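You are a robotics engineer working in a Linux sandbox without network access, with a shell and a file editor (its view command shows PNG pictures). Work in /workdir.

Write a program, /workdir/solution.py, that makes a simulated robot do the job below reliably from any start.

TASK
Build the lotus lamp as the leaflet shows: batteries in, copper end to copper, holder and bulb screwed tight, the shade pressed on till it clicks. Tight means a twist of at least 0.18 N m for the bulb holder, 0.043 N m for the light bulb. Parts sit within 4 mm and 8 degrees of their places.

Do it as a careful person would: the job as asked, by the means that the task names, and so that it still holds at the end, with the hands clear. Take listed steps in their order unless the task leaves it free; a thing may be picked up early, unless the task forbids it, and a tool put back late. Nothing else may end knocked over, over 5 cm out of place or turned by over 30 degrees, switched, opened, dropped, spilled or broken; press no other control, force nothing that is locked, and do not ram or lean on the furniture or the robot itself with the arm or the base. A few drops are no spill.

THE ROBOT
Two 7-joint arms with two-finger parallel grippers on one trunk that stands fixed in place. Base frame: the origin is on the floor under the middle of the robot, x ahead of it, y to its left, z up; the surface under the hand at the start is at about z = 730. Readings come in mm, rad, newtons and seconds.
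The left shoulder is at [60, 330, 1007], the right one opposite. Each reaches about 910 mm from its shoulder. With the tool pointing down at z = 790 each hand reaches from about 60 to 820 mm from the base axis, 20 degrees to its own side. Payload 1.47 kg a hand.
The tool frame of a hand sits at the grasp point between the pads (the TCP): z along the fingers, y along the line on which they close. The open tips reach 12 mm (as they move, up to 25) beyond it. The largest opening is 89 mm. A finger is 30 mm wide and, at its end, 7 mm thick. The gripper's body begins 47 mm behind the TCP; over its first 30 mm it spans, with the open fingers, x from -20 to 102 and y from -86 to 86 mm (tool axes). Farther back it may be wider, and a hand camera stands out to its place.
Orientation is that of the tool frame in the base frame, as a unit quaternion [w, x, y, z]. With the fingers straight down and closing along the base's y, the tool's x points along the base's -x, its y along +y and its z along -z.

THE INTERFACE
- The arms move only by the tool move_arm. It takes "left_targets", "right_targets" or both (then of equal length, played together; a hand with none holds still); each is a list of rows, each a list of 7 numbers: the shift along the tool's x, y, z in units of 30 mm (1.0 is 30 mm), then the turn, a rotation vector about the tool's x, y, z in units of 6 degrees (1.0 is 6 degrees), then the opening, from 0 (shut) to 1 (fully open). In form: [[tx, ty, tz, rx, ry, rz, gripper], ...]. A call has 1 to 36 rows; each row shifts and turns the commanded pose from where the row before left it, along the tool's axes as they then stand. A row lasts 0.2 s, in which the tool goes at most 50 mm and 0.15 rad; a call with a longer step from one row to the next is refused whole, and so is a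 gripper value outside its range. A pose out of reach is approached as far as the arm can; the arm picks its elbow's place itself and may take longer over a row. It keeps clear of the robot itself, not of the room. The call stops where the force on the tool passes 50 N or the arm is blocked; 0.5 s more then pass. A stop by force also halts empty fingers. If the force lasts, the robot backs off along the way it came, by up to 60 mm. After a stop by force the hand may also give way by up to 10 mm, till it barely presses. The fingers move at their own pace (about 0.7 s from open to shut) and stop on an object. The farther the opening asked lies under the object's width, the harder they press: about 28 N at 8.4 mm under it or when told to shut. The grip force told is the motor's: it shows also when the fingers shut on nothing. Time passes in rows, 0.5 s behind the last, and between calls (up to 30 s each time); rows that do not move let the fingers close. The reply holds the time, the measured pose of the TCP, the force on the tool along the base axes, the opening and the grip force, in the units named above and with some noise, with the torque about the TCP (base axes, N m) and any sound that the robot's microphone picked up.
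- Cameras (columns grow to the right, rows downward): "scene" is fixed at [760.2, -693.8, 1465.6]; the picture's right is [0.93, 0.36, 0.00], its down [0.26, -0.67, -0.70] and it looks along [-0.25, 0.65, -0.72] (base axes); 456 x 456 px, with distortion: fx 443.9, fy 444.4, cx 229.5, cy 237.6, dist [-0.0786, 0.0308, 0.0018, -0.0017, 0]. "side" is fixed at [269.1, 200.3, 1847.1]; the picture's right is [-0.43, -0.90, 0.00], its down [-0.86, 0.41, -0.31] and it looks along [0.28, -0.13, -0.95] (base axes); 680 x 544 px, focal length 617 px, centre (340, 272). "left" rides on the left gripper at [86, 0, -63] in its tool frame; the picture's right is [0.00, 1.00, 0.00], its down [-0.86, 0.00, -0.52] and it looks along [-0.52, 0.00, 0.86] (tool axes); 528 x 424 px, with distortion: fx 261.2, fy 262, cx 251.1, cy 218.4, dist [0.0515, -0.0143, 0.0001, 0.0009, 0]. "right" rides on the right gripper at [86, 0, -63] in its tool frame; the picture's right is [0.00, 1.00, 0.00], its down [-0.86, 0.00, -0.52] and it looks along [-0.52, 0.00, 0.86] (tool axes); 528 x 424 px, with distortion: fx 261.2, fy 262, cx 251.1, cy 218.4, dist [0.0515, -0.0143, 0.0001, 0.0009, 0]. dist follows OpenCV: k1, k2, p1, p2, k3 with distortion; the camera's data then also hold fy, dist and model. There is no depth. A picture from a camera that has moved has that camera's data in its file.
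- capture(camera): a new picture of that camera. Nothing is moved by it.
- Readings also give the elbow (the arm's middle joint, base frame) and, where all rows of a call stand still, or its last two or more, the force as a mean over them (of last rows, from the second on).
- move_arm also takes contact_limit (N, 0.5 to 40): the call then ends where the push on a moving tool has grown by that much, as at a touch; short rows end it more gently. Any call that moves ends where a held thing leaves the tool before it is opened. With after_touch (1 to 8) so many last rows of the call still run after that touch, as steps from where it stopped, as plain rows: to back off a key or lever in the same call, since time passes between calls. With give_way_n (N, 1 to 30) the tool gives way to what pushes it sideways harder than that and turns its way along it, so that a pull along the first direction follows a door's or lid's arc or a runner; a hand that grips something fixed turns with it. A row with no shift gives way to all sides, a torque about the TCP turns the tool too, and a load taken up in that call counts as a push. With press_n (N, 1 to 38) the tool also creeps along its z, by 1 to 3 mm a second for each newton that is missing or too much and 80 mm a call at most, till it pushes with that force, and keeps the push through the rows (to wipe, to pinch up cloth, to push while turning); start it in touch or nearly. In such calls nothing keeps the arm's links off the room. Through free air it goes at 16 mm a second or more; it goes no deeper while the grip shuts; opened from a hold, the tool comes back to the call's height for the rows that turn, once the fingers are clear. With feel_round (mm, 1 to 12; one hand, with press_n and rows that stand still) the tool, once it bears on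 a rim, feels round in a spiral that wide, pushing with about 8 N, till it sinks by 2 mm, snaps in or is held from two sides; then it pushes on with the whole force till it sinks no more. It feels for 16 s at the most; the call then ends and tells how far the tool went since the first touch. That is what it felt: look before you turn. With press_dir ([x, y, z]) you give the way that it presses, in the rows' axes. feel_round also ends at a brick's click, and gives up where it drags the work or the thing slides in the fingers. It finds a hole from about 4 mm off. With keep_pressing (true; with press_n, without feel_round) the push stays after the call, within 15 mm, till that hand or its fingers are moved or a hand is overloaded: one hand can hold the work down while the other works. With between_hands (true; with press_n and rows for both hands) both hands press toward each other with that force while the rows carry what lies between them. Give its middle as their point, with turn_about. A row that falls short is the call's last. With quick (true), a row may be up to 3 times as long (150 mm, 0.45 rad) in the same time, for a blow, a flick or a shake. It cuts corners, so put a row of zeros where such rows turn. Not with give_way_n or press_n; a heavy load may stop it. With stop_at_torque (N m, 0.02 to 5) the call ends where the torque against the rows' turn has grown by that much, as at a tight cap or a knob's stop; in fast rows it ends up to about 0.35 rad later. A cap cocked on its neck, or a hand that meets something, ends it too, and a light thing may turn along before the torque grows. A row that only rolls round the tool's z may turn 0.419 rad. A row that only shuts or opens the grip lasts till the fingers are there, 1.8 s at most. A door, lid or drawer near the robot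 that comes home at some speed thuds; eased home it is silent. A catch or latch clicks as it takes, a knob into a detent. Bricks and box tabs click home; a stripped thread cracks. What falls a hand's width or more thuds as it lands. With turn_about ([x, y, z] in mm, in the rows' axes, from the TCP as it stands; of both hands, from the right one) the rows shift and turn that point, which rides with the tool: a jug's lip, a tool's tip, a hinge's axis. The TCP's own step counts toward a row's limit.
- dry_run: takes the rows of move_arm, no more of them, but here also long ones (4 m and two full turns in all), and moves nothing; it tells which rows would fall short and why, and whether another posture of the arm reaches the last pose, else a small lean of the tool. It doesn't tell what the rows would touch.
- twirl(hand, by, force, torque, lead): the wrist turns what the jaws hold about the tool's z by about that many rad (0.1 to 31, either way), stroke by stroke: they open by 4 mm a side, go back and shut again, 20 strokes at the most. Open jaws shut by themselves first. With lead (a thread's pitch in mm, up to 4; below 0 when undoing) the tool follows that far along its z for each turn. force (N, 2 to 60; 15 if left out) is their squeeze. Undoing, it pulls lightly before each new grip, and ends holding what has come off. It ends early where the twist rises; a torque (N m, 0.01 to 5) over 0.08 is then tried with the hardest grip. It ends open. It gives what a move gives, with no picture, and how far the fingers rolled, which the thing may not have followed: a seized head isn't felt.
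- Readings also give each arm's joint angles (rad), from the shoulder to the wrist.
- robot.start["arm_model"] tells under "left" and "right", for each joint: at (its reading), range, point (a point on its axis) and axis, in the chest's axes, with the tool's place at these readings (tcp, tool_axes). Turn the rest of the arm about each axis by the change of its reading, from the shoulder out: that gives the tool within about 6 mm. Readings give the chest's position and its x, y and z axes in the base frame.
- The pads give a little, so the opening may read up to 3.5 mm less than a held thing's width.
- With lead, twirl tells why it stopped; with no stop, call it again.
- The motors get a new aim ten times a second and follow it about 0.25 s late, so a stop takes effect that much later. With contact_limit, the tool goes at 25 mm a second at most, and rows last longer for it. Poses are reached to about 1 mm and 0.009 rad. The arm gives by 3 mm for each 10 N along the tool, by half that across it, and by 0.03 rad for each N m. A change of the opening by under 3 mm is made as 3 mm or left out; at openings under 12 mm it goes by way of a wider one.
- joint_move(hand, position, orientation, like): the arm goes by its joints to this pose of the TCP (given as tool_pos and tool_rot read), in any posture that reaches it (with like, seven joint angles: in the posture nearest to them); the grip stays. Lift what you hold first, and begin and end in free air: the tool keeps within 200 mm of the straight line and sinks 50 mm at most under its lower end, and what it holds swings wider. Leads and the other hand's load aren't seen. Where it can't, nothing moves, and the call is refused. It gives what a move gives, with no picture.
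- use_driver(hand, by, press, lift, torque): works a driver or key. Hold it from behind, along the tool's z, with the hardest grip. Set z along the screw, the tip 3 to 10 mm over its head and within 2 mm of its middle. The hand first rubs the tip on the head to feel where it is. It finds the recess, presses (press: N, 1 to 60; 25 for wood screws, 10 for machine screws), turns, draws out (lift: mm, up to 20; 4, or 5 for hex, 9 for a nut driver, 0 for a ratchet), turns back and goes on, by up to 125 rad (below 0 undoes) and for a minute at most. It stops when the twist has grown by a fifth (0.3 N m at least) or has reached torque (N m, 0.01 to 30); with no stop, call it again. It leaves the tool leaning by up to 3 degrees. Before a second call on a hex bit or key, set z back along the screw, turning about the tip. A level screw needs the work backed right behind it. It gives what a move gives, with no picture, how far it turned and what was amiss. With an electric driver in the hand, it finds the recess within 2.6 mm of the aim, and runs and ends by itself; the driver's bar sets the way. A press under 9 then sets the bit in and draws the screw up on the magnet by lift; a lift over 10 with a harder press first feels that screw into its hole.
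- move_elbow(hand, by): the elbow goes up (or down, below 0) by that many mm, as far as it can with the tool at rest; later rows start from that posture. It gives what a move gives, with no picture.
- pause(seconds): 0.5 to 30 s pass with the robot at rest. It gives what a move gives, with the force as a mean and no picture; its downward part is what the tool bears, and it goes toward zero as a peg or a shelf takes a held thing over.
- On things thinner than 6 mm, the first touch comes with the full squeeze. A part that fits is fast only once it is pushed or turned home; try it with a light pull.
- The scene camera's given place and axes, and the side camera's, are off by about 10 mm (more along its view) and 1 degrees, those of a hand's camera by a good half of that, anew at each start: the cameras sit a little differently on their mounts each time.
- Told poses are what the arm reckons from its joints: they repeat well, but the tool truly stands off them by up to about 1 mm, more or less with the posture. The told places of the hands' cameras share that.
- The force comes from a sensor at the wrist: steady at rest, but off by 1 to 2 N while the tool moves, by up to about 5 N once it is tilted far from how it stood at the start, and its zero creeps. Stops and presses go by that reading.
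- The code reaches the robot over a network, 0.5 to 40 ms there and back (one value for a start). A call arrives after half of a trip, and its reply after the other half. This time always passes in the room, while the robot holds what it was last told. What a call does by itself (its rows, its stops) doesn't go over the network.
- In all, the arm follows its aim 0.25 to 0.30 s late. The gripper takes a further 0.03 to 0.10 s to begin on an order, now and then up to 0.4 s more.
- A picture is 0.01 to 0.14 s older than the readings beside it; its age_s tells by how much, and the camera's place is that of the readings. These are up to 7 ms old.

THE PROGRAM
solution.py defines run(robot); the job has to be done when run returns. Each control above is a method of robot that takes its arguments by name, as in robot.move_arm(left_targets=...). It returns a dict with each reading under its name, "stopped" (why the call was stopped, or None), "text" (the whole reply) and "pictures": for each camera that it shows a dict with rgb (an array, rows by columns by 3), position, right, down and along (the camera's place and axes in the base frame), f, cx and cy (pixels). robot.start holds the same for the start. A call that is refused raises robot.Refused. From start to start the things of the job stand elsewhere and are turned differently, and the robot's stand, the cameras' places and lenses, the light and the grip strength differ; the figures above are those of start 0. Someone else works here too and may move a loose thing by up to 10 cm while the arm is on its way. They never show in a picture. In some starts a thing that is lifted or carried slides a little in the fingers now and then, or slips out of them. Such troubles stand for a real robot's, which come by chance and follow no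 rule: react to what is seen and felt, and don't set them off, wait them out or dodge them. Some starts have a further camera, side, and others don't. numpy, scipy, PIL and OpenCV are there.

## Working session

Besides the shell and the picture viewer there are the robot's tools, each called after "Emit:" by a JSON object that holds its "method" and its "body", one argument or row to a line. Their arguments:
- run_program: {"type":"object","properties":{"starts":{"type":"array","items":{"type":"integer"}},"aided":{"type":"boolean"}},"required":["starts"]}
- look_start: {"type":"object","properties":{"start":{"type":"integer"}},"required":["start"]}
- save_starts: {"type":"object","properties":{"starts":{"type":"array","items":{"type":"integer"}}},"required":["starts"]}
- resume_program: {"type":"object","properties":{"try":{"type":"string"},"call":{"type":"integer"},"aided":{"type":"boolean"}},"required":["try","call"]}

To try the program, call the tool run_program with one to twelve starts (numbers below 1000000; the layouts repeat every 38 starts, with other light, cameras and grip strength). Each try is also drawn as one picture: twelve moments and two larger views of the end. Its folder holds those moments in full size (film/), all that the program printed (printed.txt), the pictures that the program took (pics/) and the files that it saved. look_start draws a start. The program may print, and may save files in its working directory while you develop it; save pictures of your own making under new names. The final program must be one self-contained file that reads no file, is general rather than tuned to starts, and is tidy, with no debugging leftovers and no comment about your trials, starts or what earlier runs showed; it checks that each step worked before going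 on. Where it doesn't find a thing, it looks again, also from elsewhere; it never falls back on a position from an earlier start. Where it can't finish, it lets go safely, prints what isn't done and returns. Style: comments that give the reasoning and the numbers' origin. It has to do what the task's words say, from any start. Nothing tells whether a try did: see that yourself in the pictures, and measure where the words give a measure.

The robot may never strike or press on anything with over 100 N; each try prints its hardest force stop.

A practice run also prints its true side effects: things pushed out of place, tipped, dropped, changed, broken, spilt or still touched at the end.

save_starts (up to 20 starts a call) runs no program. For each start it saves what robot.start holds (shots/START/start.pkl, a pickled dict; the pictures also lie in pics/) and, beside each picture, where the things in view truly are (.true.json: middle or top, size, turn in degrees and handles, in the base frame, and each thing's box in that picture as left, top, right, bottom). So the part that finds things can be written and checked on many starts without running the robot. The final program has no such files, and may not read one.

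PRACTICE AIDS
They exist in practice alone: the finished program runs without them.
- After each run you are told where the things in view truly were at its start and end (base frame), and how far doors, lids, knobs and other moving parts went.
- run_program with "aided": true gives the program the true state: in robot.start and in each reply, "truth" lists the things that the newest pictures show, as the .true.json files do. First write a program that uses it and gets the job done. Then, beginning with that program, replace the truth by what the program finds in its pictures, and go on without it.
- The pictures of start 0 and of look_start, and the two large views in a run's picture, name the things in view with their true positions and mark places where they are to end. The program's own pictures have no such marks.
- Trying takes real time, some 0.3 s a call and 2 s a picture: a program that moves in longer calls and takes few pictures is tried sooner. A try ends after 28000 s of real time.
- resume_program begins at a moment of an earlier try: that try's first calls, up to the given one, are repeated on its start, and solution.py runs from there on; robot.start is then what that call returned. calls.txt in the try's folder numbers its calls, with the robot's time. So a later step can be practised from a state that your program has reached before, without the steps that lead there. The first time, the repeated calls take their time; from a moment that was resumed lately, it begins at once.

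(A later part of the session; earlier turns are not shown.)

```bash
cd /workdir && sed -n '/the light bulb at/,$p' runs/053_start251/log.txt | grep -v -E "^    lamp|wooden|   shade" | cut -c1-330
```

```text
== the light bulb at 236 mm at 1122 s, call 623, real 3286
    inspect 0.82 [428.7   67.11 740.63] [0.63 0.77 0.03] [ 0.26 -0.83 -0.4 ]
    other arm None 89.73097827849296
    skew [ 0.53 -1.93 -0.5 ]
    inspect 0.84 [428.33  68.06 740.47] [0.64 0.77 0.02] [-0.37  0.95 -0.16]
!! TROUBLE there is no way to grip the light bulb ['put_on:1823', 'bring:1830', 'fetch:1481']
== the light bulb at 236 mm at 1173 s, call 646, real 3374
      stage left [-88.  57. 115. 103. -33.  94. 120.] [-71.  36.  86.  84. -25.  91.  90.] [ 578.  392. 1082.]
      stage left [-71.  33.  83.  84. -22.  90.  87.] [-54.  13.  54.  87. -14.  88.  57.] [ 563.  408. 1087.]
   light bulb [427.93  68.56 739.82] [0.67 0.74 0.05] (0.55, 0.8)
  stand [494.55 135.22 729.99] 69 -> [494.55 135.22 730.  ] 69
    skew [-0.6   0.36 -0.25]
    inspect 0.82 [428.75  67.15 741.06] [0.64 0.77 0.03] [ 0.82 -1.41  1.24]
    other arm None None
!! TROUBLE there is no way to grip the light bulb ['put_on:1823', 'bring:1830', 'fetch:1481']
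== the light bulb at 236 mm at 1279 s, call 707, real 3520
      stage left [ 129.    7. -145.  104.   23.   88.   71.] [  99.   -8. -117.   94.   19.   87.   57.] [ 536.  411. 1098.]
   light bulb [427.59  68.38 743.39] [0.6  0.79 0.11] (0.57, 0.72)
  stand [494.64 135.04 729.98] 70 -> [494.64 135.04 730.  ] 70
    skew [-0.63  0.43 -0.44]
    inspect 0.82 [428.65  67.16 740.89] [0.64 0.77 0.04] [ 1.07 -1.21 -2.5 ]
    other arm None None
!! TROUBLE there is no way to grip the light bulb ['put_on:1823', 'bring:1830', 'fetch:1481']
== the light bulb at 236 mm at 1378 s, call 765, real 3655
      stage left [ 127.    8. -143.  104.   24.   88.   71.] [  97.   -8. -114.   96.   19.   87.   57.] [ 528.  407. 1087.]
   light bulb [428.09  68.4  740.54] [0.67 0.74 0.05] (0.57, 0.82)
  stand [494.61 135.11 729.97] 69 -> [616. 134. 730.] 69
    grasp left [495.12 135.41 991.83] [-0. -0. -1.] 4 -1
    gap 23.5
    lifted [ -1.   -0.5 -14.8] [ 494.5  135.5 1005.6]
    SEARCHED 0.69 [615.54 134.93 730.  ] 83.2 [0. 0. 1.]
    skew [-0.23  0.78 -0.61]
    weak 0.65 [0.63 0.78 0.04]
    inspect 0.59 [428.63  68.16 740.26] [0.63 0.77 0.03] [ 0.54 -0.24 -0.28]
    cost 8.7
    grasp left [433.18  72.3  761.97] [-0.01  0.05 -1.  ] 85 in part [-10.76 -18.63  28.5 ] [ 0.5   0.87 -0.  ]
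    last look 0.84 [-0.14 -1.17  0.63]
    gap 22.0 27.3 [-0.9 -0.5  1. ]
      refused [array([ 433.,   71., 1070.]), array([ 648.,  240., 1022.])]
      refused [array([ 433.,   71., 1070.]), array([ 648.,  240., 1070.]), array([ 648.,  240., 1022.])]
      refused [array([ 433.,   71., 1120.]), array([ 648.,  240., 1022.])]
      refused [array([ 433.,   71., 1010.]), array([ 648.,  240., 1022.])]
      refused [array([ 433.,   71., 1120.]), array([ 648.,  240., 1120.]), array([ 648.,  240., 1022.])]
      refused [array([ 648.,  240., 1120.]), array([ 648.,  240., 1022.])]
      refused [array([ 433.,   71., 1070.]), array([ 436.,  193., 1070.]), array([ 648.,  240., 1070.]), array([ 648.,  240., 1022.])]
      refused [array([ 433.,   71., 1120.]), array([ 436.,  193., 1120.]), array([ 648.,  240., 1120.]), array([ 648.,  240., 1022.])]
      refused [array([ 433.,   71., 1070.]), array([ 579.,  313., 1070.]), array([ 579.,  313., 1022.]), array([ 648.,  240., 1022.])]
      refused [array([ 433.,   71., 1010.]), array([ 648.,  240., 1022.]), array([ 648.,  240., 1022.])]
      refused [array([433.,  71., 940.]), array([ 648.,  240., 1022.])]
      refused [array([433.,  71., 940.]), array([ 648.,  240., 1022.]), array([ 648.,  240., 1022.])]
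      refused [array([ 433.,   71., 1010.]), array([ 436.,  193., 1010.]), array([ 648.,  240., 1022.]), array([ 648.,  240., 1022.])]
      refused [array([ 648.,  240., 1070.]), array([ 648.,  240., 1022.])]
      refused [array([433.,  71., 940.]), array([436., 193., 940.]), array([ 648.,  240., 1022.]), array([ 648.,  240., 1022.])]
      refused [array([ 433.,   71., 1070.]), array([ 717.,  167., 1070.]), array([ 717.,  167., 1022.]), array([ 648.,  240., 1022.])]
      refused [array([433.,  71., 860.]), array([436., 193., 860.]), array([ 648.,  240., 1022.]), array([ 648.,  240., 1022.])]
      refused [array([433.,  71., 860.]), array([ 648.,  240., 1022.])]
      refused [array([ 648.,  240., 1022.])]
      refused [array([433.,  71., 860.]), array([ 648.,  240., 1022.]), array([ 648.,  240., 1022.])]
      refused [array([ 648.,  240., 1022.]), array([ 648.,  240., 1022.])]
      refused [array([ 648.,  240., 1022.]), array([ 648.,  240., 1022.])]
      refused [array([ 648.,  240., 1022.]), array([ 648.,  240., 1022.])]
      refused [array([519., 139., 833.]), array([ 648.,  240., 1022.])]
      refused [array([583., 189., 833.]), array([ 648.,  240., 1022.])]
      refused [array([648., 240., 833.]), array([ 648.,  240., 1022.])]
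    NO ROUTE left [ 647.99  240.15 1022.23] [-24.18  20.63  61.71 127.2  -27.22  48.41 106.23]
      refused [array([ 378.,  459., 1120.]), array([ 648.,  240., 1022.])]
      refused [array([ 648.,  240., 1022.])]
      refused [array([ 378.,  459., 1087.]), array([ 648.,  240., 1022.])]
      refused [array([ 648.,  240., 1070.]), array([ 648.,  240., 1022.])]
      refused [array([ 378.,  459., 1087.]), array([ 648.,  240., 1070.]), array([ 648.,  240., 1022.])]
      refused [array([ 378.,  459., 1087.]), array([ 460.,  347., 1070.]), array([ 648.,  240., 1070.]), array([ 648.,  240., 1022.])]
      refused [array([ 648.,  240., 1120.]), array([ 648.,  240., 1022.])]
      refused [array([ 378.,  459., 1120.]), array([ 648.,  240., 1120.]), array([ 648.,  240., 1022.])]
      refused [array([ 378.,  459., 1120.]), array([ 460.,  347., 1120.]), array([ 648.,  240., 1120.]), array([ 648.,  240., 1022.])]
      refused [array([ 378.,  459., 1087.]), array([ 579.,  313., 1070.]), array([ 579.,  313., 1022.]), array([ 648.,  240., 1022.])]
      refused [array([ 378.,  459., 1087.]), array([ 717.,  167., 1070.]), array([ 717.,  167., 1022.]), array([ 648.,  240., 1022.])]
    NO ROUTE left [ 647.99  240.15 1022.23] [-21.89 -26.01  -0.17 122.1    0.    84.     0.29]
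      refused [array([ 378.,  459., 1120.]), array([ 648.,  240., 1022.])]
      refused [array([ 648.,  240., 1022.])]
      refused [array([ 378.,  459., 1087.]), array([ 648.,  240., 1022.])]
      refused [array([ 648.,  240., 1070.]), array([ 648.,  240., 1022.])]
      refused [array([ 378.,  459., 1087.]), array([ 648.,  240., 1070.]), array([ 648.,  240., 1022.])]
      refused [array([ 378.,  459., 1087.]), array([ 460.,  347., 1070.]), array([ 648.,  240., 1070.]), array([ 648.,  240., 1022.])]
      refused [array([ 648.,  240., 1120.]), array([ 648.,  240., 1022.])]
      refused [array([ 378.,  459., 1120.]), array([ 648.,  240., 1120.]), array([ 648.,  240., 1022.])]
      refused [array([ 378.,  459., 1120.]), array([ 460.,  347., 1120.]), array([ 648.,  240., 1120.]), array([ 648.,  240., 1022.])]
      refused [array([ 378.,  459., 1087.]), array([ 579.,  313., 1070.]), array([ 579.,  313., 1022.]), array([ 648.,  240., 1022.])]
      refused [array([ 378.,  459., 1087.]), array([ 717.,  167., 1070.]), array([ 717.,  167., 1022.]), array([ 648.,  240., 1022.])]
    NO ROUTE left [ 647.99  240.15 1022.23] [-21.89 -26.01  -0.17 122.1    0.    84.     0.29]
!! TROUBLE the left hand cannot get there ['put_on:1823', 'bring:1842', 'travel:1361']
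== the light bulb at 236 mm at 1541 s, call 856, real 3963
   light bulb [428.6   68.08 740.67] [0.69 0.73 0.06] (0.69, 0.72)
  stand [615.28 134.74 729.99] 83 -> [ 570. -324.  730.] 83
    skew [-0.35  0.66 -0.64]
    weak 0.64 [0.64 0.77 0.03]
    inspect 0.5 [428.8   67.76 740.53] [0.64 0.76 0.03] [ 0.2  -0.32 -0.13]
    cost 25.6
    grasp left [437.49  69.61 764.43] [ 0.19  0.53 -0.83] 81 in part [ -8.3 -22.8  29.5] [0.3  0.81 0.5 ]
    last look 0.7 [-0.09 -0.35 -0.01]
    gap 22.3 27.5 [-0.4 -0.6  0.5]
    in hand 0.83 [-0.29 -0.18  0.37] [-0.25  1.57  0.19] 22.3
    going to 240 False 241.4 [-1.7 -0.2  2.2]
    down to 241.4 beside [-1.04 -0.57]
    SEAT light bulb 0.61 [-0.68 -0.09 -0.41] [-0.69 -0.07 -0.02]
    skew [-0.51  0.62 -0.52]
== tightening the light bulb at 1724 s, call 956, real 4226
    twirl [ 615.4  134.7 1014.1] fingers rolled: 9.634 | strokes: 5
    twirl [ 615.5  134.5 1013.2] fingers rolled: 1.92 | strokes: 3 | stopped: the twist at the wrist rose to the torque asked for
    SEAT light bulb 0.69 [-0.63 -0.23  0.67] [ 0.23 -0.85  0.04]
== the shade at 236 mm at 1789 s, call 965, real 4399
    skew [ 0.61 -1.07 -0.85]
    inspect 0.9 [ 467.68 -294.24  752.07] [-0.98  0.17  0.1 ] [ 0.48 -0.24 -1.11]
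    other arm 42.52015285150736 21.39493735065556
    skew [-0.7   0.44 -0.47]
    inspect 0.84 [ 467.31 -293.6   752.38] [-0.98  0.16  0.11] [-0.37  0.64  0.31]
    cost 20.9
    grasp left [ 449.83 -290.68  761.91] [ 0.88 -0.15 -0.44] 49 in part [ 7.52 -0.   50.16] [-0.34 -0.   -0.94]
    last look 0.88 [-0.04 -0.11 -0.05]
    gap 43.5 27.7 [-0.6 -0.8 -0.1]
    in hand 0.89 [ 1.08 -0.81  1.99] [-0.68  2.82  0.96] 43.5
    going to 237 False 237.1 [-0.7 -0.6  0.5]
    going to 234 False 236.3 [-3.2  0.   4.1]
    going to 234 False 235.5 [-2.3  0.   6. ]
    down to 235.5 beside [-0.01 -0.64]
    SEAT shade 0.83 [-0.93 -0.26  0.21] [0.46 0.95 0.02]
    skew [-0.61  0.21  0.3 ]
== pressing the shade home at 1874 s, call 1023, real 4524
    press 1051.2 [-0.5 -0.9  2.9] 
    press 1051.0 [-1.  -0.9  5.4] 
    press 1050.8 [-0.8 -0.8  8. ] 
    press 1050.9 [-0.7 -0.4  8.9] 
    press 1050.7 [-1.4 -1.3 11.7] 
    press 1050.6 [-1.  -1.1 14.2] 
    HEARD heard: snap [-1.8 -1.4 15.7] [ 617.3  134.7 1049.6]
    press 1049.6 [-1.8 -1.4 15.7] heard: snap
    SEAT shade 0.89 [ 0.44 -0.64 -0.6 ] [-1.36 -0.08 -0.  ]
end 1899 s, call 1043, real 4586
```

```bash
cd /workdir && for s in 261 266; do echo "--- $s"; sed -n '25,62p' runs/053_start$s/log.txt | cut -c1-200; done; sed -n '/def lay_battery/,/return high/p' src/j_job.py; grep -l "passed its limit" runs/0[45]*/log.txt; grep -h "lowered" runs/05[03]*/log.txt | awk '{print $2, $(NF)}' | tr '\n' ';'
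```

```text
--- 261
   wooden ring [ 490.23 -274.21  740.67] [ 0.09 -0.11  0.99] (0.32, 0.72)
  stand [556.36  61.17 730.  ] 48 -> [486. 106. 730.] 62
    lamp 0.82 [556.26  61.9  730.  ] 47.9 [-0.1   0.73]
    grasp left [556.24  61.86 961.78] [ 0.  0. -1.] -4 10
    lamp 0.78 [555.94  61.66 730.  ] 47.8 [-0.33 -0.24]
    gap 7.6
    lifted [  0.1   0.1 -12.7] [556.3  62.4 974.2]
    lamp 0.82 [486.37 107.17 730.  ] 61.1 [0.37 1.17]
    copper 1 {1: np.float32(0.04250653), -1: np.float32(1.3602949)}
    inspect 0.87 [ 489.93 -117.49  742.84] [ 1.   -0.    0.01] [-0.9   1.56 -0.57]
    cost 21.8
    grasp left [ 483.41 -122.03  768.58] [ 0.6   0.14 -0.79] 44 in part [-25.8   -4.55  -7.17] [0.8  0.14 0.59]
    last look 0.87 [-0.28 -1.28 -0.23]
    gap 14.0 28.1 [-0.4  1.  -0.4]
    in hand 0.79 [ 0.96  0.24 -1.04] [-0.21 -0.33 -0.03] 14.0
    ACCEPTED
    lamp 0.85 [487.62 107.78 730.  ] 61.3 [1.25 0.61]
    in hand 0.84 [ 0.42 -0.03  0.13] [-0.08  0.86  0.03] 14.0
    ACCEPTED
    lamp 0.84 [487.19 107.5  730.  ] 61.5 [-0.43 -0.27]
    slid False 0.4836498869015592 [-1.3 -2.9 -0.5]
    lowered 1.1 [-1.2  1.   4.6] roll -22
    HEARD stops so far: 1, the hardest at 50 N | stopped in row 1 (left hand): the force on the tool passed its limit at 50 N (the readings are from after the stop); the commanded pose is now the meas
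    wound up left [ 92. -73. -98. 139. -48.  45. -97.]
    lamp 0.85 [486.49 106.96 730.  ] 61.2 [-0.7  -0.55]
    SEAT battery 0.85 [ 0.22  0.18 -0.62] [-0.04  0.    1.  ]
== the second battery at 174 s, call 99, real 396
    lamp 0.81 [486.62 107.24 730.  ] 61.1 [0.13 0.28]
    copper -1 {1: np.float32(1.1298981), -1: np.float32(0.053955954)}
    inspect 0.86 [ 489.67 -182.65  743.2 ] [1.   0.01 0.02] [-1.28  1.28 -0.32]
    cost 22.1
    grasp left [ 483.15 -187.2   768.75] [ 0.6   0.14 -0.79] 48 in part [-25.64  -4.52  -7.06] [0.8  0.14 0.59]
    last look 0.85 [-0.27 -0.88 -0.17]
    gap 14.0 28.2 [-0.4  1.6 -0.5]
    in hand 0.89 [-0.13  0.23  0.64] [-0.31 -0.43 -0.04] 14.0
    ACCEPTED
    lamp 0.82 [487.16 106.11 730.  ] 61.5 [ 0.54 -1.13]
    in hand 0.81 [0.56 0.   0.16] [ 0.27  0.61 -0.11] 14.0
--- 266
   wooden ring [ 415.26 -271.28  741.45] [-0.03 -0.04  1.  ] (0.38, 0.72)
  stand [555.58  78.19 730.  ] 24 -> [438.  74. 730.] 56
    lamp 0.79 [555.34  77.8  730.  ] 24.5 [-0.24 -0.39]
    grasp left [555.32  77.81 972.78] [ 0. -0. -1.] 1 40
    lamp 0.78 [555.72  77.7  730.  ] 23.8 [ 0.38 -0.1 ]
    gap 7.7
    lifted [  0.4  -0.4 -12.6] [554.9  78.2 986.7]
    lamp 0.77 [438.56  75.24 730.  ] 51.8 [0.56 1.24]
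    copper 1 {1: np.float32(-0.0024523279), -1: np.float32(1.1745912)}
    inspect 0.84 [ 382.66 -118.37  742.62] [0.98 0.2  0.01] [-1.04  0.53 -0.89]
    cost 14.1
    grasp left [ 377.63 -121.61  767.37] [ 0.57  0.19 -0.8 ] 65 in part [-23.4   -8.52  -6.23] [0.76 0.28 0.59]
    last look 0.84 [ 0.06 -0.93 -0.14]
    gap 13.6 27.6 [ 0.4 -0.2 -0.4]
    in hand 0.79 [-0.84  0.45 -1.21] [-0.12 -0.21 -0.02] 13.6
    ACCEPTED
    lamp 0.81 [439.24  75.51 730.  ] 52.0 [0.69 0.27]
    in hand 0.8 [ 1.41 -0.02  0.49] [ 0.53  0.94 -0.32] 13.6
    ACCEPTED
    lamp 0.82 [439.1   76.13 730.  ] 52.0 [-0.15  0.62]
    slid True 0.5604989641010321 [-0.1 -1.2 -0.2]
    lowered 1.0 [-1.1 -0.1  4.3] roll -17
    HEARD stops so far: 1, the hardest at 50 N | stopped in row 1 (left hand): the force on the tool passed its limit at 50 N (the readings are from after the stop); the commanded pose is now the meas
    lamp 0.79 [438.29  75.38 730.  ] 51.5 [-0.81 -0.76]
    SEAT battery 0.84 [ 0.68  0.8  -0.54] [ 0. -0.  1.]
== the second battery at 169 s, call 99, real 377
    lamp 0.79 [438.49  75.33 730.  ] 51.4 [ 0.2  -0.05]
    copper -1 {1: np.float32(1.0639985), -1: np.float32(0.008047422)}
    inspect 0.85 [ 395.12 -182.25  742.24] [0.98 0.2  0.01] [-1.38  0.14 -0.87]
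    cost 14.1
    grasp left [ 390.08 -185.49  766.99] [ 0.57  0.19 -0.8 ] 67 in part [-23.4   -8.52  -6.23] [0.76 0.28 0.59]
    last look 0.84 [ 0.25 -0.33 -0.06]
    gap 14.1 27.7 [ 0.5 -0.2 -0.5]
    in hand 0.92 [ 0.07  0.01 -0.23] [-0.63 -1.57 -0.41] 13.6
    ACCEPTED
    lamp 0.78 [438.67  75.19 730.  ] 51.8 [ 0.17 -0.14]
    in hand 0.74 [ 0.71 -0.07  0.55] [ 0.29  2.5  -0.39] 13.6
    ACCEPTED
    def lay_battery(self, arm, seat):
        """The plates leave only 1.6 mm of play, so the flat end goes in first and feels its way to its plate."""
        part = self.held[1]

        def poses():
            for margin in (4, 3, 2):
                found = self.cradle_poses(arm, part.frame, self.lamp.frame @ seat, margin)
                if found:
                    return found
            raise Trouble("the hand cannot reach the cradle with the battery")

        # The hand comes from behind, where the camera sees the foot past the fingers: first from above the stem.
        for behind, above in ((95, 235), (40, 25)):
            hand = poses()[1]
            back = -unit(hand[:3, 2] * [1, 1, 0])
            if above > 100:
                self.travel(arm, arm.drawn_in(shifted(hand, back * behind + UP * above)))
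            else:
                self.travel(arm, arm.drawn_in(shifted(hand, back * 100 + UP * 50)), then=[hand])
                arm.move(shifted(hand, back * behind + UP * above), step=30)
            view = arm.look()
            self.check_grip([view])
            view.hide(self.carried().cloud)
            moved = self.lamp.locate([view])
            draw(self.lamp, self.lamp.frame, [view], "foot")  # DBG
            if moved > 15:
                return False
        tipped, hand = poses()
        plate = -(self.lamp.frame @ seat)[:3, 2]
        arm.move(shifted(tipped, UP * 20 - plate * 4), step=15)
        arm.touch(shifted(tipped, UP * 8 - plate * 4), 5, 2)
        if arm.stopped: say("    stopped above the cradle", arm.pose[:3, 3] - tipped[:3, 3])  # DBG
        arm.touch(shifted(arm.command, plate * 6.5), 4, 0.8)
        along = plate * ((arm.pose - tipped)[:3, 3] @ plate - 0.7)
        say("    slid", bool(arm.stopped), (arm.pose - tipped)[:3, 3] @ plate, arm.force)  # DBG
        arm.move(shifted(hand, along + UP * 8), step=2, free=False)
        arm.touch(shifted(hand, along - UP), 6, 1.5)
        high = (arm.pose - hand)[2, 3]
        say("    lowered", round(high, 1), arm.force, "roll", round(np.degrees(np.arcsin(hand[2, 1]))))  # DBG
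        if high > 4.5:
            self.back_from_cradle(arm)
        return high <= 4.5
runs/040_start220/log.txt
runs/053_start261/log.txt
runs/053_start266/log.txt
1.3 -17;1.4 -18;0.5 -19;0.4 -17;0.7 -16;1.1 -20;0.4 -19;0.5 -19;0.4 -19;-0.5 -19;-0.2 -15;2.5 -19;1.9 -17;0.7 -19;1.4 -22;0.2 -19;0.5 -19;-0.2 -19;0.0 -20;-0.2 -22;-0.1 -16;0.8 -19;0.7 -16;1.5 -19;0.8 -22;-0.1 -18;0.3 -16;-0.1 -16;-0.1 -22;0.5 -16;-0.0 -17;0.2 -16;1.4 -22;1.1 -22;0.3 -19;0.2 -16;-0.1 -19;0.3 -19;0.3 -9;1.2 -19;0.4 -16;0.1 -20;0.4 17;1.0 -17;1.0 -15;-0.1 -16;1.3 -19;0.3 -22;2.2 -18;
```

```bash
cd /workdir && ls && wc -l src/*.py && cat src/a_base.py src/b_arm.py
```

```text
__pycache__
ba.py
build.sh
cal1.py
cal2.py
cal3.py
crops.py
dev
fit0.py
geo.py
lay.py
leaf.py
leaf2.py
learn.py
lg.sh
mont.py
off.py
ortho.py
pb.py
pics
pl.py
res.py
runs
sc.py
sheet.py
shots
solution.py
src
st.py
start0
sub.py
sv.py
t1.py
t10.py
t11.py
t12.py
t13.py
t14.py
t15.py
t2.py
t20.py
t21.py
t22.py
t23.py
t24.py
t25.py
t26.py
t27.py
t28.py
t29.py
t3.py
t30.py
t31.py
t32.py
t33.py
t34.py
t35.py
t36.py
t37.py
t38.py
t4.py
t40.py
t41.py
t42.py
t43.py
t44.py
t45.py
t46.py
t47.py
t48.py
t49.py
t5.py
t50.py
t51.py
t52.py
t53.py
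t54.py
t55.py
t56.py
t57.py
t6.py
t60.py
t61.py
t62.py
t63.py
t64.py
t65.py
t66.py
t67.py
t7.py
t8.py
t9.py
tab.py
tmp
tru.py
unused.py
v.png
v1.png
v2.png
zoomg.py
    83 src/a_base.py
   271 src/b_arm.py
    63 src/c_view.py
   237 src/d_fit.py
    82 src/dbg.py
    98 src/e_parts.py
   224 src/f_map.py
   109 src/g_lamp.py
   164 src/h_plan.py
   346 src/i_bench.py
   459 src/j_job.py
  2136 total
import itertools

import cv2
import numpy as np
from scipy.optimize import least_squares
from scipy.spatial.transform import Rotation

UP = np.array([0.0, 0.0, 1.0])
TABLE = 730.0           # given height of the table top
BOARD = TABLE + 6       # the two parts boards are 6 mm thick
FULL_GAP = 88.8         # finger gap that the opening 1 reads


class Trouble(Exception):
    """A step did not go as planned; it can be tried again after a fresh look."""


class Askew(Trouble):
    """A part has been seen to sit badly; it can be taken again from there without a fresh look."""


# ---------------------------------------------------------------- geometry
# Poses are 4 x 4 matrices in the base frame, lengths are in mm, angles in degrees.

def unit(v):
    return v / np.maximum(np.linalg.norm(v, axis=-1, keepdims=True), 1e-9)


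def wrap(angle, period=360.0):
    return (angle + period / 2) % period - period / 2


def bearing(v):
    return np.degrees(np.arctan2(v[1], v[0]))


def level(angle):
    """The level unit vector with that bearing."""
    return np.array([np.cos(np.radians(angle)), np.sin(np.radians(angle)), 0.0])


def turn(vector):
    """Rotation matrix of a rotation vector in degrees."""
    return cv2.Rodrigues(np.radians(np.array(vector, float)))[0]


def turn_vector(rot):
    return np.degrees(Rotation.from_matrix(rot).as_rotvec())


def swing(a, b):
    """Rotation vector of the shortest turn that takes direction a to direction b."""
    axis = np.cross(a, b)
    return unit(axis) * np.degrees(np.arctan2(np.linalg.norm(axis), a @ b))


def pose(position=(0, 0, 0), rot=np.eye(3)):
    result = np.eye(4)
    result[:3, :3], result[:3, 3] = rot, position
    return result


def shifted(frame, by):
    return pose(frame[:3, 3] + by, frame[:3, :3])


def carry(frame, points):
    return points @ frame[:3, :3].T + frame[:3, 3]


inverse = np.linalg.inv
FINGERS_DOWN = np.diag([1.0, -1.0, -1.0])


def tool(yaw, lean=0.0):
    """Tool orientation with the camera side toward yaw and the fingers leaning toward that side."""
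    return turn(UP * yaw) @ turn([0, -lean, 0]) @ FINGERS_DOWN


def split(rot):
    """A tool orientation as (swing of the fingers from straight down, yaw of the camera side)."""
    tip = swing(-UP, rot[:, 2])
    return tip, bearing(turn(-tip) @ rot[:, 0])


# ---------------------------------------------------------------- the arms

CAMERA = np.array([86.0, 0.0, -63.0])   # given place of a hand's camera in the tool frame
CAMERA_TILT = 31.0                      # it looks back toward the fingers by this much


def fingertip(gap):
    """How far the tips reach beyond the TCP: they swing on 55 mm links, 12 open and 25 nearly shut."""
    return np.sqrt(55 ** 2 - (gap / 2 - 8.93) ** 2) - 30.04


def gripper_boxes(gap):
    """The hand as boxes (lowest and highest corner) in the tool frame: six for the fingers, then the rest."""
    pad, tip = gap / 2, fingertip(gap)
    finger = np.array([[[-15.5, pad, tip - 11], [15.5, pad + 7.5, tip]],
                       [[-16, pad, tip - 46], [16, pad + 14, tip - 11]],
                       [[-16, pad, tip - 75], [16, pad + 23, tip - 46]]])
    rest = [[[-12, -pad - 45, -100], [12, pad + 45, tip - 60]],     # knuckles
            [[-26, -55, -85], [26, 55, -46]],                       # palm
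            [[-60, -48, -330], [42, 48, -83]],                      # motor and wrist
            [[24, -15, -130], [116, 15, -75]],                      # camera on its bracket
            [[76, -15, -75], [104, 15, -62]]]                       # the camera's front
    return np.concatenate([finger, np.sort(finger * [1, -1, 1], axis=1), rest])


def corners(box):
    return np.array(list(itertools.product(*box.T)))


def hand_cloud(hand):
    return carry(hand, np.vstack([box_edges(*box)[::5, 0] for box in gripper_boxes(FULL_GAP)]))


class Arm:
    """One arm. Rows count from the commanded pose, so that pose is tracked here."""

    def __init__(self, robot, side):
        self.robot, self.side = robot, side
        self.sign = 1 if side == "left" else -1
        self.shoulder = np.array([60.0, 330.0 * self.sign, 1007.0])
        self.mount = np.zeros(6)        # how the camera sits off its told place
        self.heard = ""
        self.read(robot.start)
        self.command, self.adrift = self.pose, False
        self.opening = min(1.0, self.gap / FULL_GAP)

    def read(self, reply):
        w, x, y, z = reply[self.side + "_tool_rot"]
        self.pose = pose(reply[self.side + "_tool_pos"], Rotation.from_quat([x, y, z, w]).as_matrix())
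        self.force = np.array(reply[self.side + "_wrist_force"])
        self.gap = reply[self.side + "_finger_gap"]
        self.squeeze = reply[self.side + "_finger_force"]
        self.joints = np.degrees(reply[self.side + "_joint angles"])
        self.elbow = np.array(reply[self.side + "_elbow"])
        self.stopped = reply.get("stopped") or ""
        self.heard += " ".join(line for line in reply.get("text", "").splitlines() if "heard" in line)

    def distance(self, point):
        return np.linalg.norm(point[..., :2] - self.shoulder[:2], axis=-1)

    def heading(self, point):
        return bearing(point[:2] - self.shoulder[:2])

    def roll(self, goal):
        """About how far the last joint stands from the middle of its range of +-175 degrees."""
        return wrap(split(goal[:3, :3])[1] - self.heading(goal[:3, 3]))

    def wrist(self, goal):
        """Where the forearm ends: 247 up the tool and 76 beside it, toward the shoulder (from the arm's model)."""
        along, joint = goal[:3, 2], goal[:3, 3] - 247 * goal[:3, 2]
        toward = self.shoulder - joint
        return joint + 76 * unit(toward - along * (toward @ along))

    def stretch(self, goal):
        return np.linalg.norm(self.wrist(goal) - self.shoulder)

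    def strain(self, goal):
        """A cost that is 0 for an easy pose and grows toward the ends of the arm's range."""
        stretch, roll = self.stretch(goal), abs(self.roll(goal))
        if not 175 < stretch < 638 or roll > 172:
            return np.inf
        # Where the tool comes into line with the forearm, the wrist may flip over.
        reach = unit(self.wrist(goal) - self.shoulder)
        bend = np.arctan2(goal[:3, 2] @ unit(reach * reach[2] - UP), goal[:3, 2] @ reach) - self.fold(stretch)
        return (0.3 * max(0, stretch - 600, (250 - stretch) / 2) + 6 * max(0, stretch - 630)
                + 0.15 * max(0, roll - 90) + max(0, roll - 140, 4 * (roll - 157))
                + 0.25 * max(0, 20 - np.degrees(bend)))

    @staticmethod
    def fold(stretch):
        """The angle in rad between the forearm (351 long, after an upper arm of 298) and the line to the shoulder."""
        return np.arccos(np.clip((stretch ** 2 + 351 ** 2 - 298 ** 2) / (2 * stretch * 351), -1, 1))

    def forearm(self, goal):
        """Points along the forearm, taking the elbow to be up."""
        wrist, fold = self.wrist(goal), self.fold(self.stretch(goal))
        back = unit(self.shoulder - wrist)
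        return np.linspace(wrist, wrist + 351 * (np.cos(fold) * back + np.sin(fold) * unit(UP - back * back[2])), 7)

    def wrist_body(self, goal):
        """Points round which the wrist reaches 40 mm. Behind a nearly level tool it may swing to any side."""
        ring = carry(goal, circle(82, -247, 25))
        return ring[(np.linalg.norm(ring - self.wrist(goal), axis=1) < 60) | (goal[2, 2] > -0.35)]

    def cloud(self):
        """Points on the hand and round the forearm, which is about 110 thick, as they stand."""
        line = np.linspace(self.wrist(self.pose), self.elbow, 10)
        return np.vstack([hand_cloud(self.pose)] + [line + 55 * way for way in np.r_[np.eye(3), -np.eye(3)]])

    def path(self, goals, step=45.0):
        """Poses, one a row, through the goals. The yaw takes the way round that the last joint allows."""
        at, (tip, yaw) = self.command[:3, 3], split(self.command[:3, :3])
        near = self.heading(at) + self.sign * self.joints[6]
        yaw = near + wrap(yaw - near)
        poses = []
        for goal in goals:
            to, (to_tip, to_yaw) = goal[:3, 3], split(goal[:3, :3])
            if abs(wrap(to_yaw - yaw)) < 25 and np.linalg.norm(to - at) < 150:
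                to_yaw = yaw + wrap(to_yaw - yaw)
            else:
                to_yaw = self.heading(to) + self.roll(goal)
            angle = np.linalg.norm(to_tip - tip) + abs(to_yaw - yaw)
            count = int(max(np.linalg.norm(to - at) / step, angle / min(8.0, step))) + 1    # a row may turn 8.6
            for t in np.arange(1, count + 1) / count:
                rot = turn(tip + (to_tip - tip) * t) @ tool(yaw + (to_yaw - yaw) * t)
                poses.append(pose(at + (to - at) * t, rot))
            at, tip, yaw = to, to_tip, to_yaw
        return poses

    def rows(self, poses):
        steps = [inverse(a) @ b for a, b in zip([self.command] + poses, poses)]
        rows = [np.r_[s[:3, 3] / 30, turn_vector(s[:3, :3]) / 6, self.opening] for s in steps]
        return {self.side + "_targets": np.round(rows, 6).tolist()}

    def can_reach(self, *goals):
        poses = self.path(goals)
        poses = poses[::-(len(poses) // 36 + 1)][::-1]
        verdict = self.robot.dry_run(**self.rows(poses))["text"]
        if "every row is in reach" not in verdict: say("      dry:", len(poses), verdict[:260].replace(chr(10), " "))  # DBG
        return "every row is in reach" in verdict

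    def run(self, poses, **options):
        for first in range(0, len(poses), 36):
            batch = poses[first:first + 36]
            self.read(self.robot.move_arm(**self.rows(batch), **options))
            self.command = batch[-1]
            if self.stopped:
                break

    def lose_track(self):
        self.command, self.adrift = self.pose, True

    def move(self, *goals, gap=None, step=45.0, free=True):
        """Goes through the goals and checks the arrival. free: the tool ends touching nothing."""
        if gap is not None:
            self.opening = min(1.0, gap / FULL_GAP)
        self.run(self.path(goals, step) + [goals[-1]])
        miss = inverse(self.command) @ self.pose
        far = np.linalg.norm(miss[:3, 3]) > 6 or np.linalg.norm(turn_vector(miss[:3, :3])) > 3
        if self.stopped or (far and not self.adrift):
            self.lose_track()
            raise Trouble(f"the {self.side} hand did not arrive ({self.stopped or 'out of reach'})")
        if free:
            # The joints stick by about 0.5 mm, so one reading corrects only a third of the belief.
            share = 1.0 if self.adrift else 0.35
            self.command = self.command @ pose(miss[:3, 3] * share, turn(turn_vector(miss[:3, :3]) * share))
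            self.adrift = False

    def touch(self, goal, limit, step=4.0):
        """Goes straight toward the goal; true if a push of that many newtons ended it early."""
        start = self.command[:3, 3]
        self.run(self.path([goal], step), contact_limit=limit)
        if not self.stopped:
            return False
        if "as much as was asked" not in self.stopped:
            self.lose_track()
            raise Trouble(f"the {self.side} hand was stopped ({self.stopped})")
        way = unit(goal[:3, 3] - start)
        self.command = pose(start + way * ((self.pose[:3, 3] - start) @ way), goal[:3, :3])
        return True

    def fingers(self, gap):
        self.opening = min(1.0, gap / FULL_GAP)
        self.run([self.command] * 3)

    def press(self, newtons, **options):
        """Pushes straight down, however the tool stands."""
        self.run([self.command] * 2, press_n=newtons, press_dir=(-self.command[2, :3]).tolist(), **options)
        self.lose_track()

    def twirl(self, **options):
        """Turns what lies between the fingers clockwise; true once the twist has reached the torque asked."""
        self.read(self.robot.twirl(hand=self.side, **options))
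        say("    twirl", self.pose[:3, 3], self.text)  # DBG
        self.lose_track()
        self.opening = min(1.0, self.gap / FULL_GAP)
        return "rose to the torque" in self.stopped

    def pose_at(self, joints):
        """The tool's pose at these joint angles, by the arm's model."""
        model, frame = self.robot.start["arm_model"][self.side], pose(self.shoulder * UP)
        for angle, point, axis in zip(joints - np.degrees(model["at"]), model["point"], model["axis"]):
            frame = frame @ pose(point, turn(angle * np.array(axis))) @ pose(-np.array(point))
        return frame @ pose(model["tcp"], np.transpose(model["tool_axes"]))

    def rest(self, aside=0):
        """Goes up and beside the work (aside: degrees farther out), in a posture that leaves each joint room."""
        posture = np.array([-15 - 7 * self.sign - aside, -26, 0, 122, 0, 84, 0])
        refused = False
        for stage in range(20):
            if abs(posture - self.joints).max() < 5:
                return
            if stage == 0 or refused:
                # Where the joints find no way, the hand first goes straight, a third of the way to its place.
                way = (self.pose_at(posture) - self.command)[:3, 3] * refused / 3
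                self.adrift = True      # with a joint at its end, this move may fall short
                self.move(self.raised(shifted(self.command, way), 1090))
            refused = not self.turn_joints(self.stage_toward(posture))
        raise Trouble(f"the {self.side} hand does not get to its rest")

    def stage_toward(self, posture):
        """The posture itself or, where the way there would dip to the lamp's 300 mm, a higher one on that way."""
        way, hand = posture - self.joints, np.vstack([corners(box) for box in gripper_boxes(self.gap)])

        def height(joints):
            return carry(self.pose_at(joints), hand)[:, 2].min() - TABLE

        if min(height(self.joints + way * k / 8) for k in range(1, 9)) > 305:
            return posture
        joints = self.joints + way * min(1, 30 / abs(way).max())
        # With the second joint near 0 the first and third lie in line, and a move would leave them as they are.
        joints[1] = -8 if abs(joints[1]) < 8 else joints[1]
        for _ in range(20):     # shoulder and elbow lift the hand
            if height(joints) < 330:
                joints = max((joints + by * np.eye(7)[k] for k, by in ((1, -2), (3, -2), (3, 2))), key=height)
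        say("      stage", self.side, self.joints.round(), joints.round(), self.pose_at(joints)[:3, 3].round())  # DBG
        return joints

    def turn_joints(self, joints):
        """Goes to these joint angles; false if the robot finds no way there."""
        goal = self.pose_at(joints)
        x, y, z, w = Rotation.from_matrix(goal[:3, :3]).as_quat().tolist()
        try:
            self.read(self.robot.joint_move(hand=self.side, position=goal[:3, 3].tolist(), orientation=[w, x, y, z],
                                            like=np.radians(joints).tolist()))
        except self.robot.Refused:
            say("      joint_move refused", __import__("sys").exc_info()[1])  # DBG
            return False
        self.lose_track()
        if self.stopped:
            raise Trouble(f"the {self.side} hand does not get to its rest ({self.stopped})")
        return True

    @property
    def wound_up(self):
        """Over many moves the joints drift toward their ends, or the wrist flips over."""
        return (abs(self.joints[[0, 2, 4]]) > [85, 85, 110]).any() or self.joints[5] < 10

    def drawn_in(self, goal):
        """The goal, moved level toward the shoulder as far as the arm's length demands."""
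        while self.stretch(goal) > 625 and self.distance(goal[:3, 3]) > 300:
            goal = shifted(goal, -10 * level(self.heading(goal[:3, 3])))
        return goal

    def raised(self, goal, height):
        return self.drawn_in(shifted(goal, UP * max(0, height - goal[2, 3])))

    def look(self):
        return View(self.robot.capture(camera=self.side)["pictures"][self.side], self)
```

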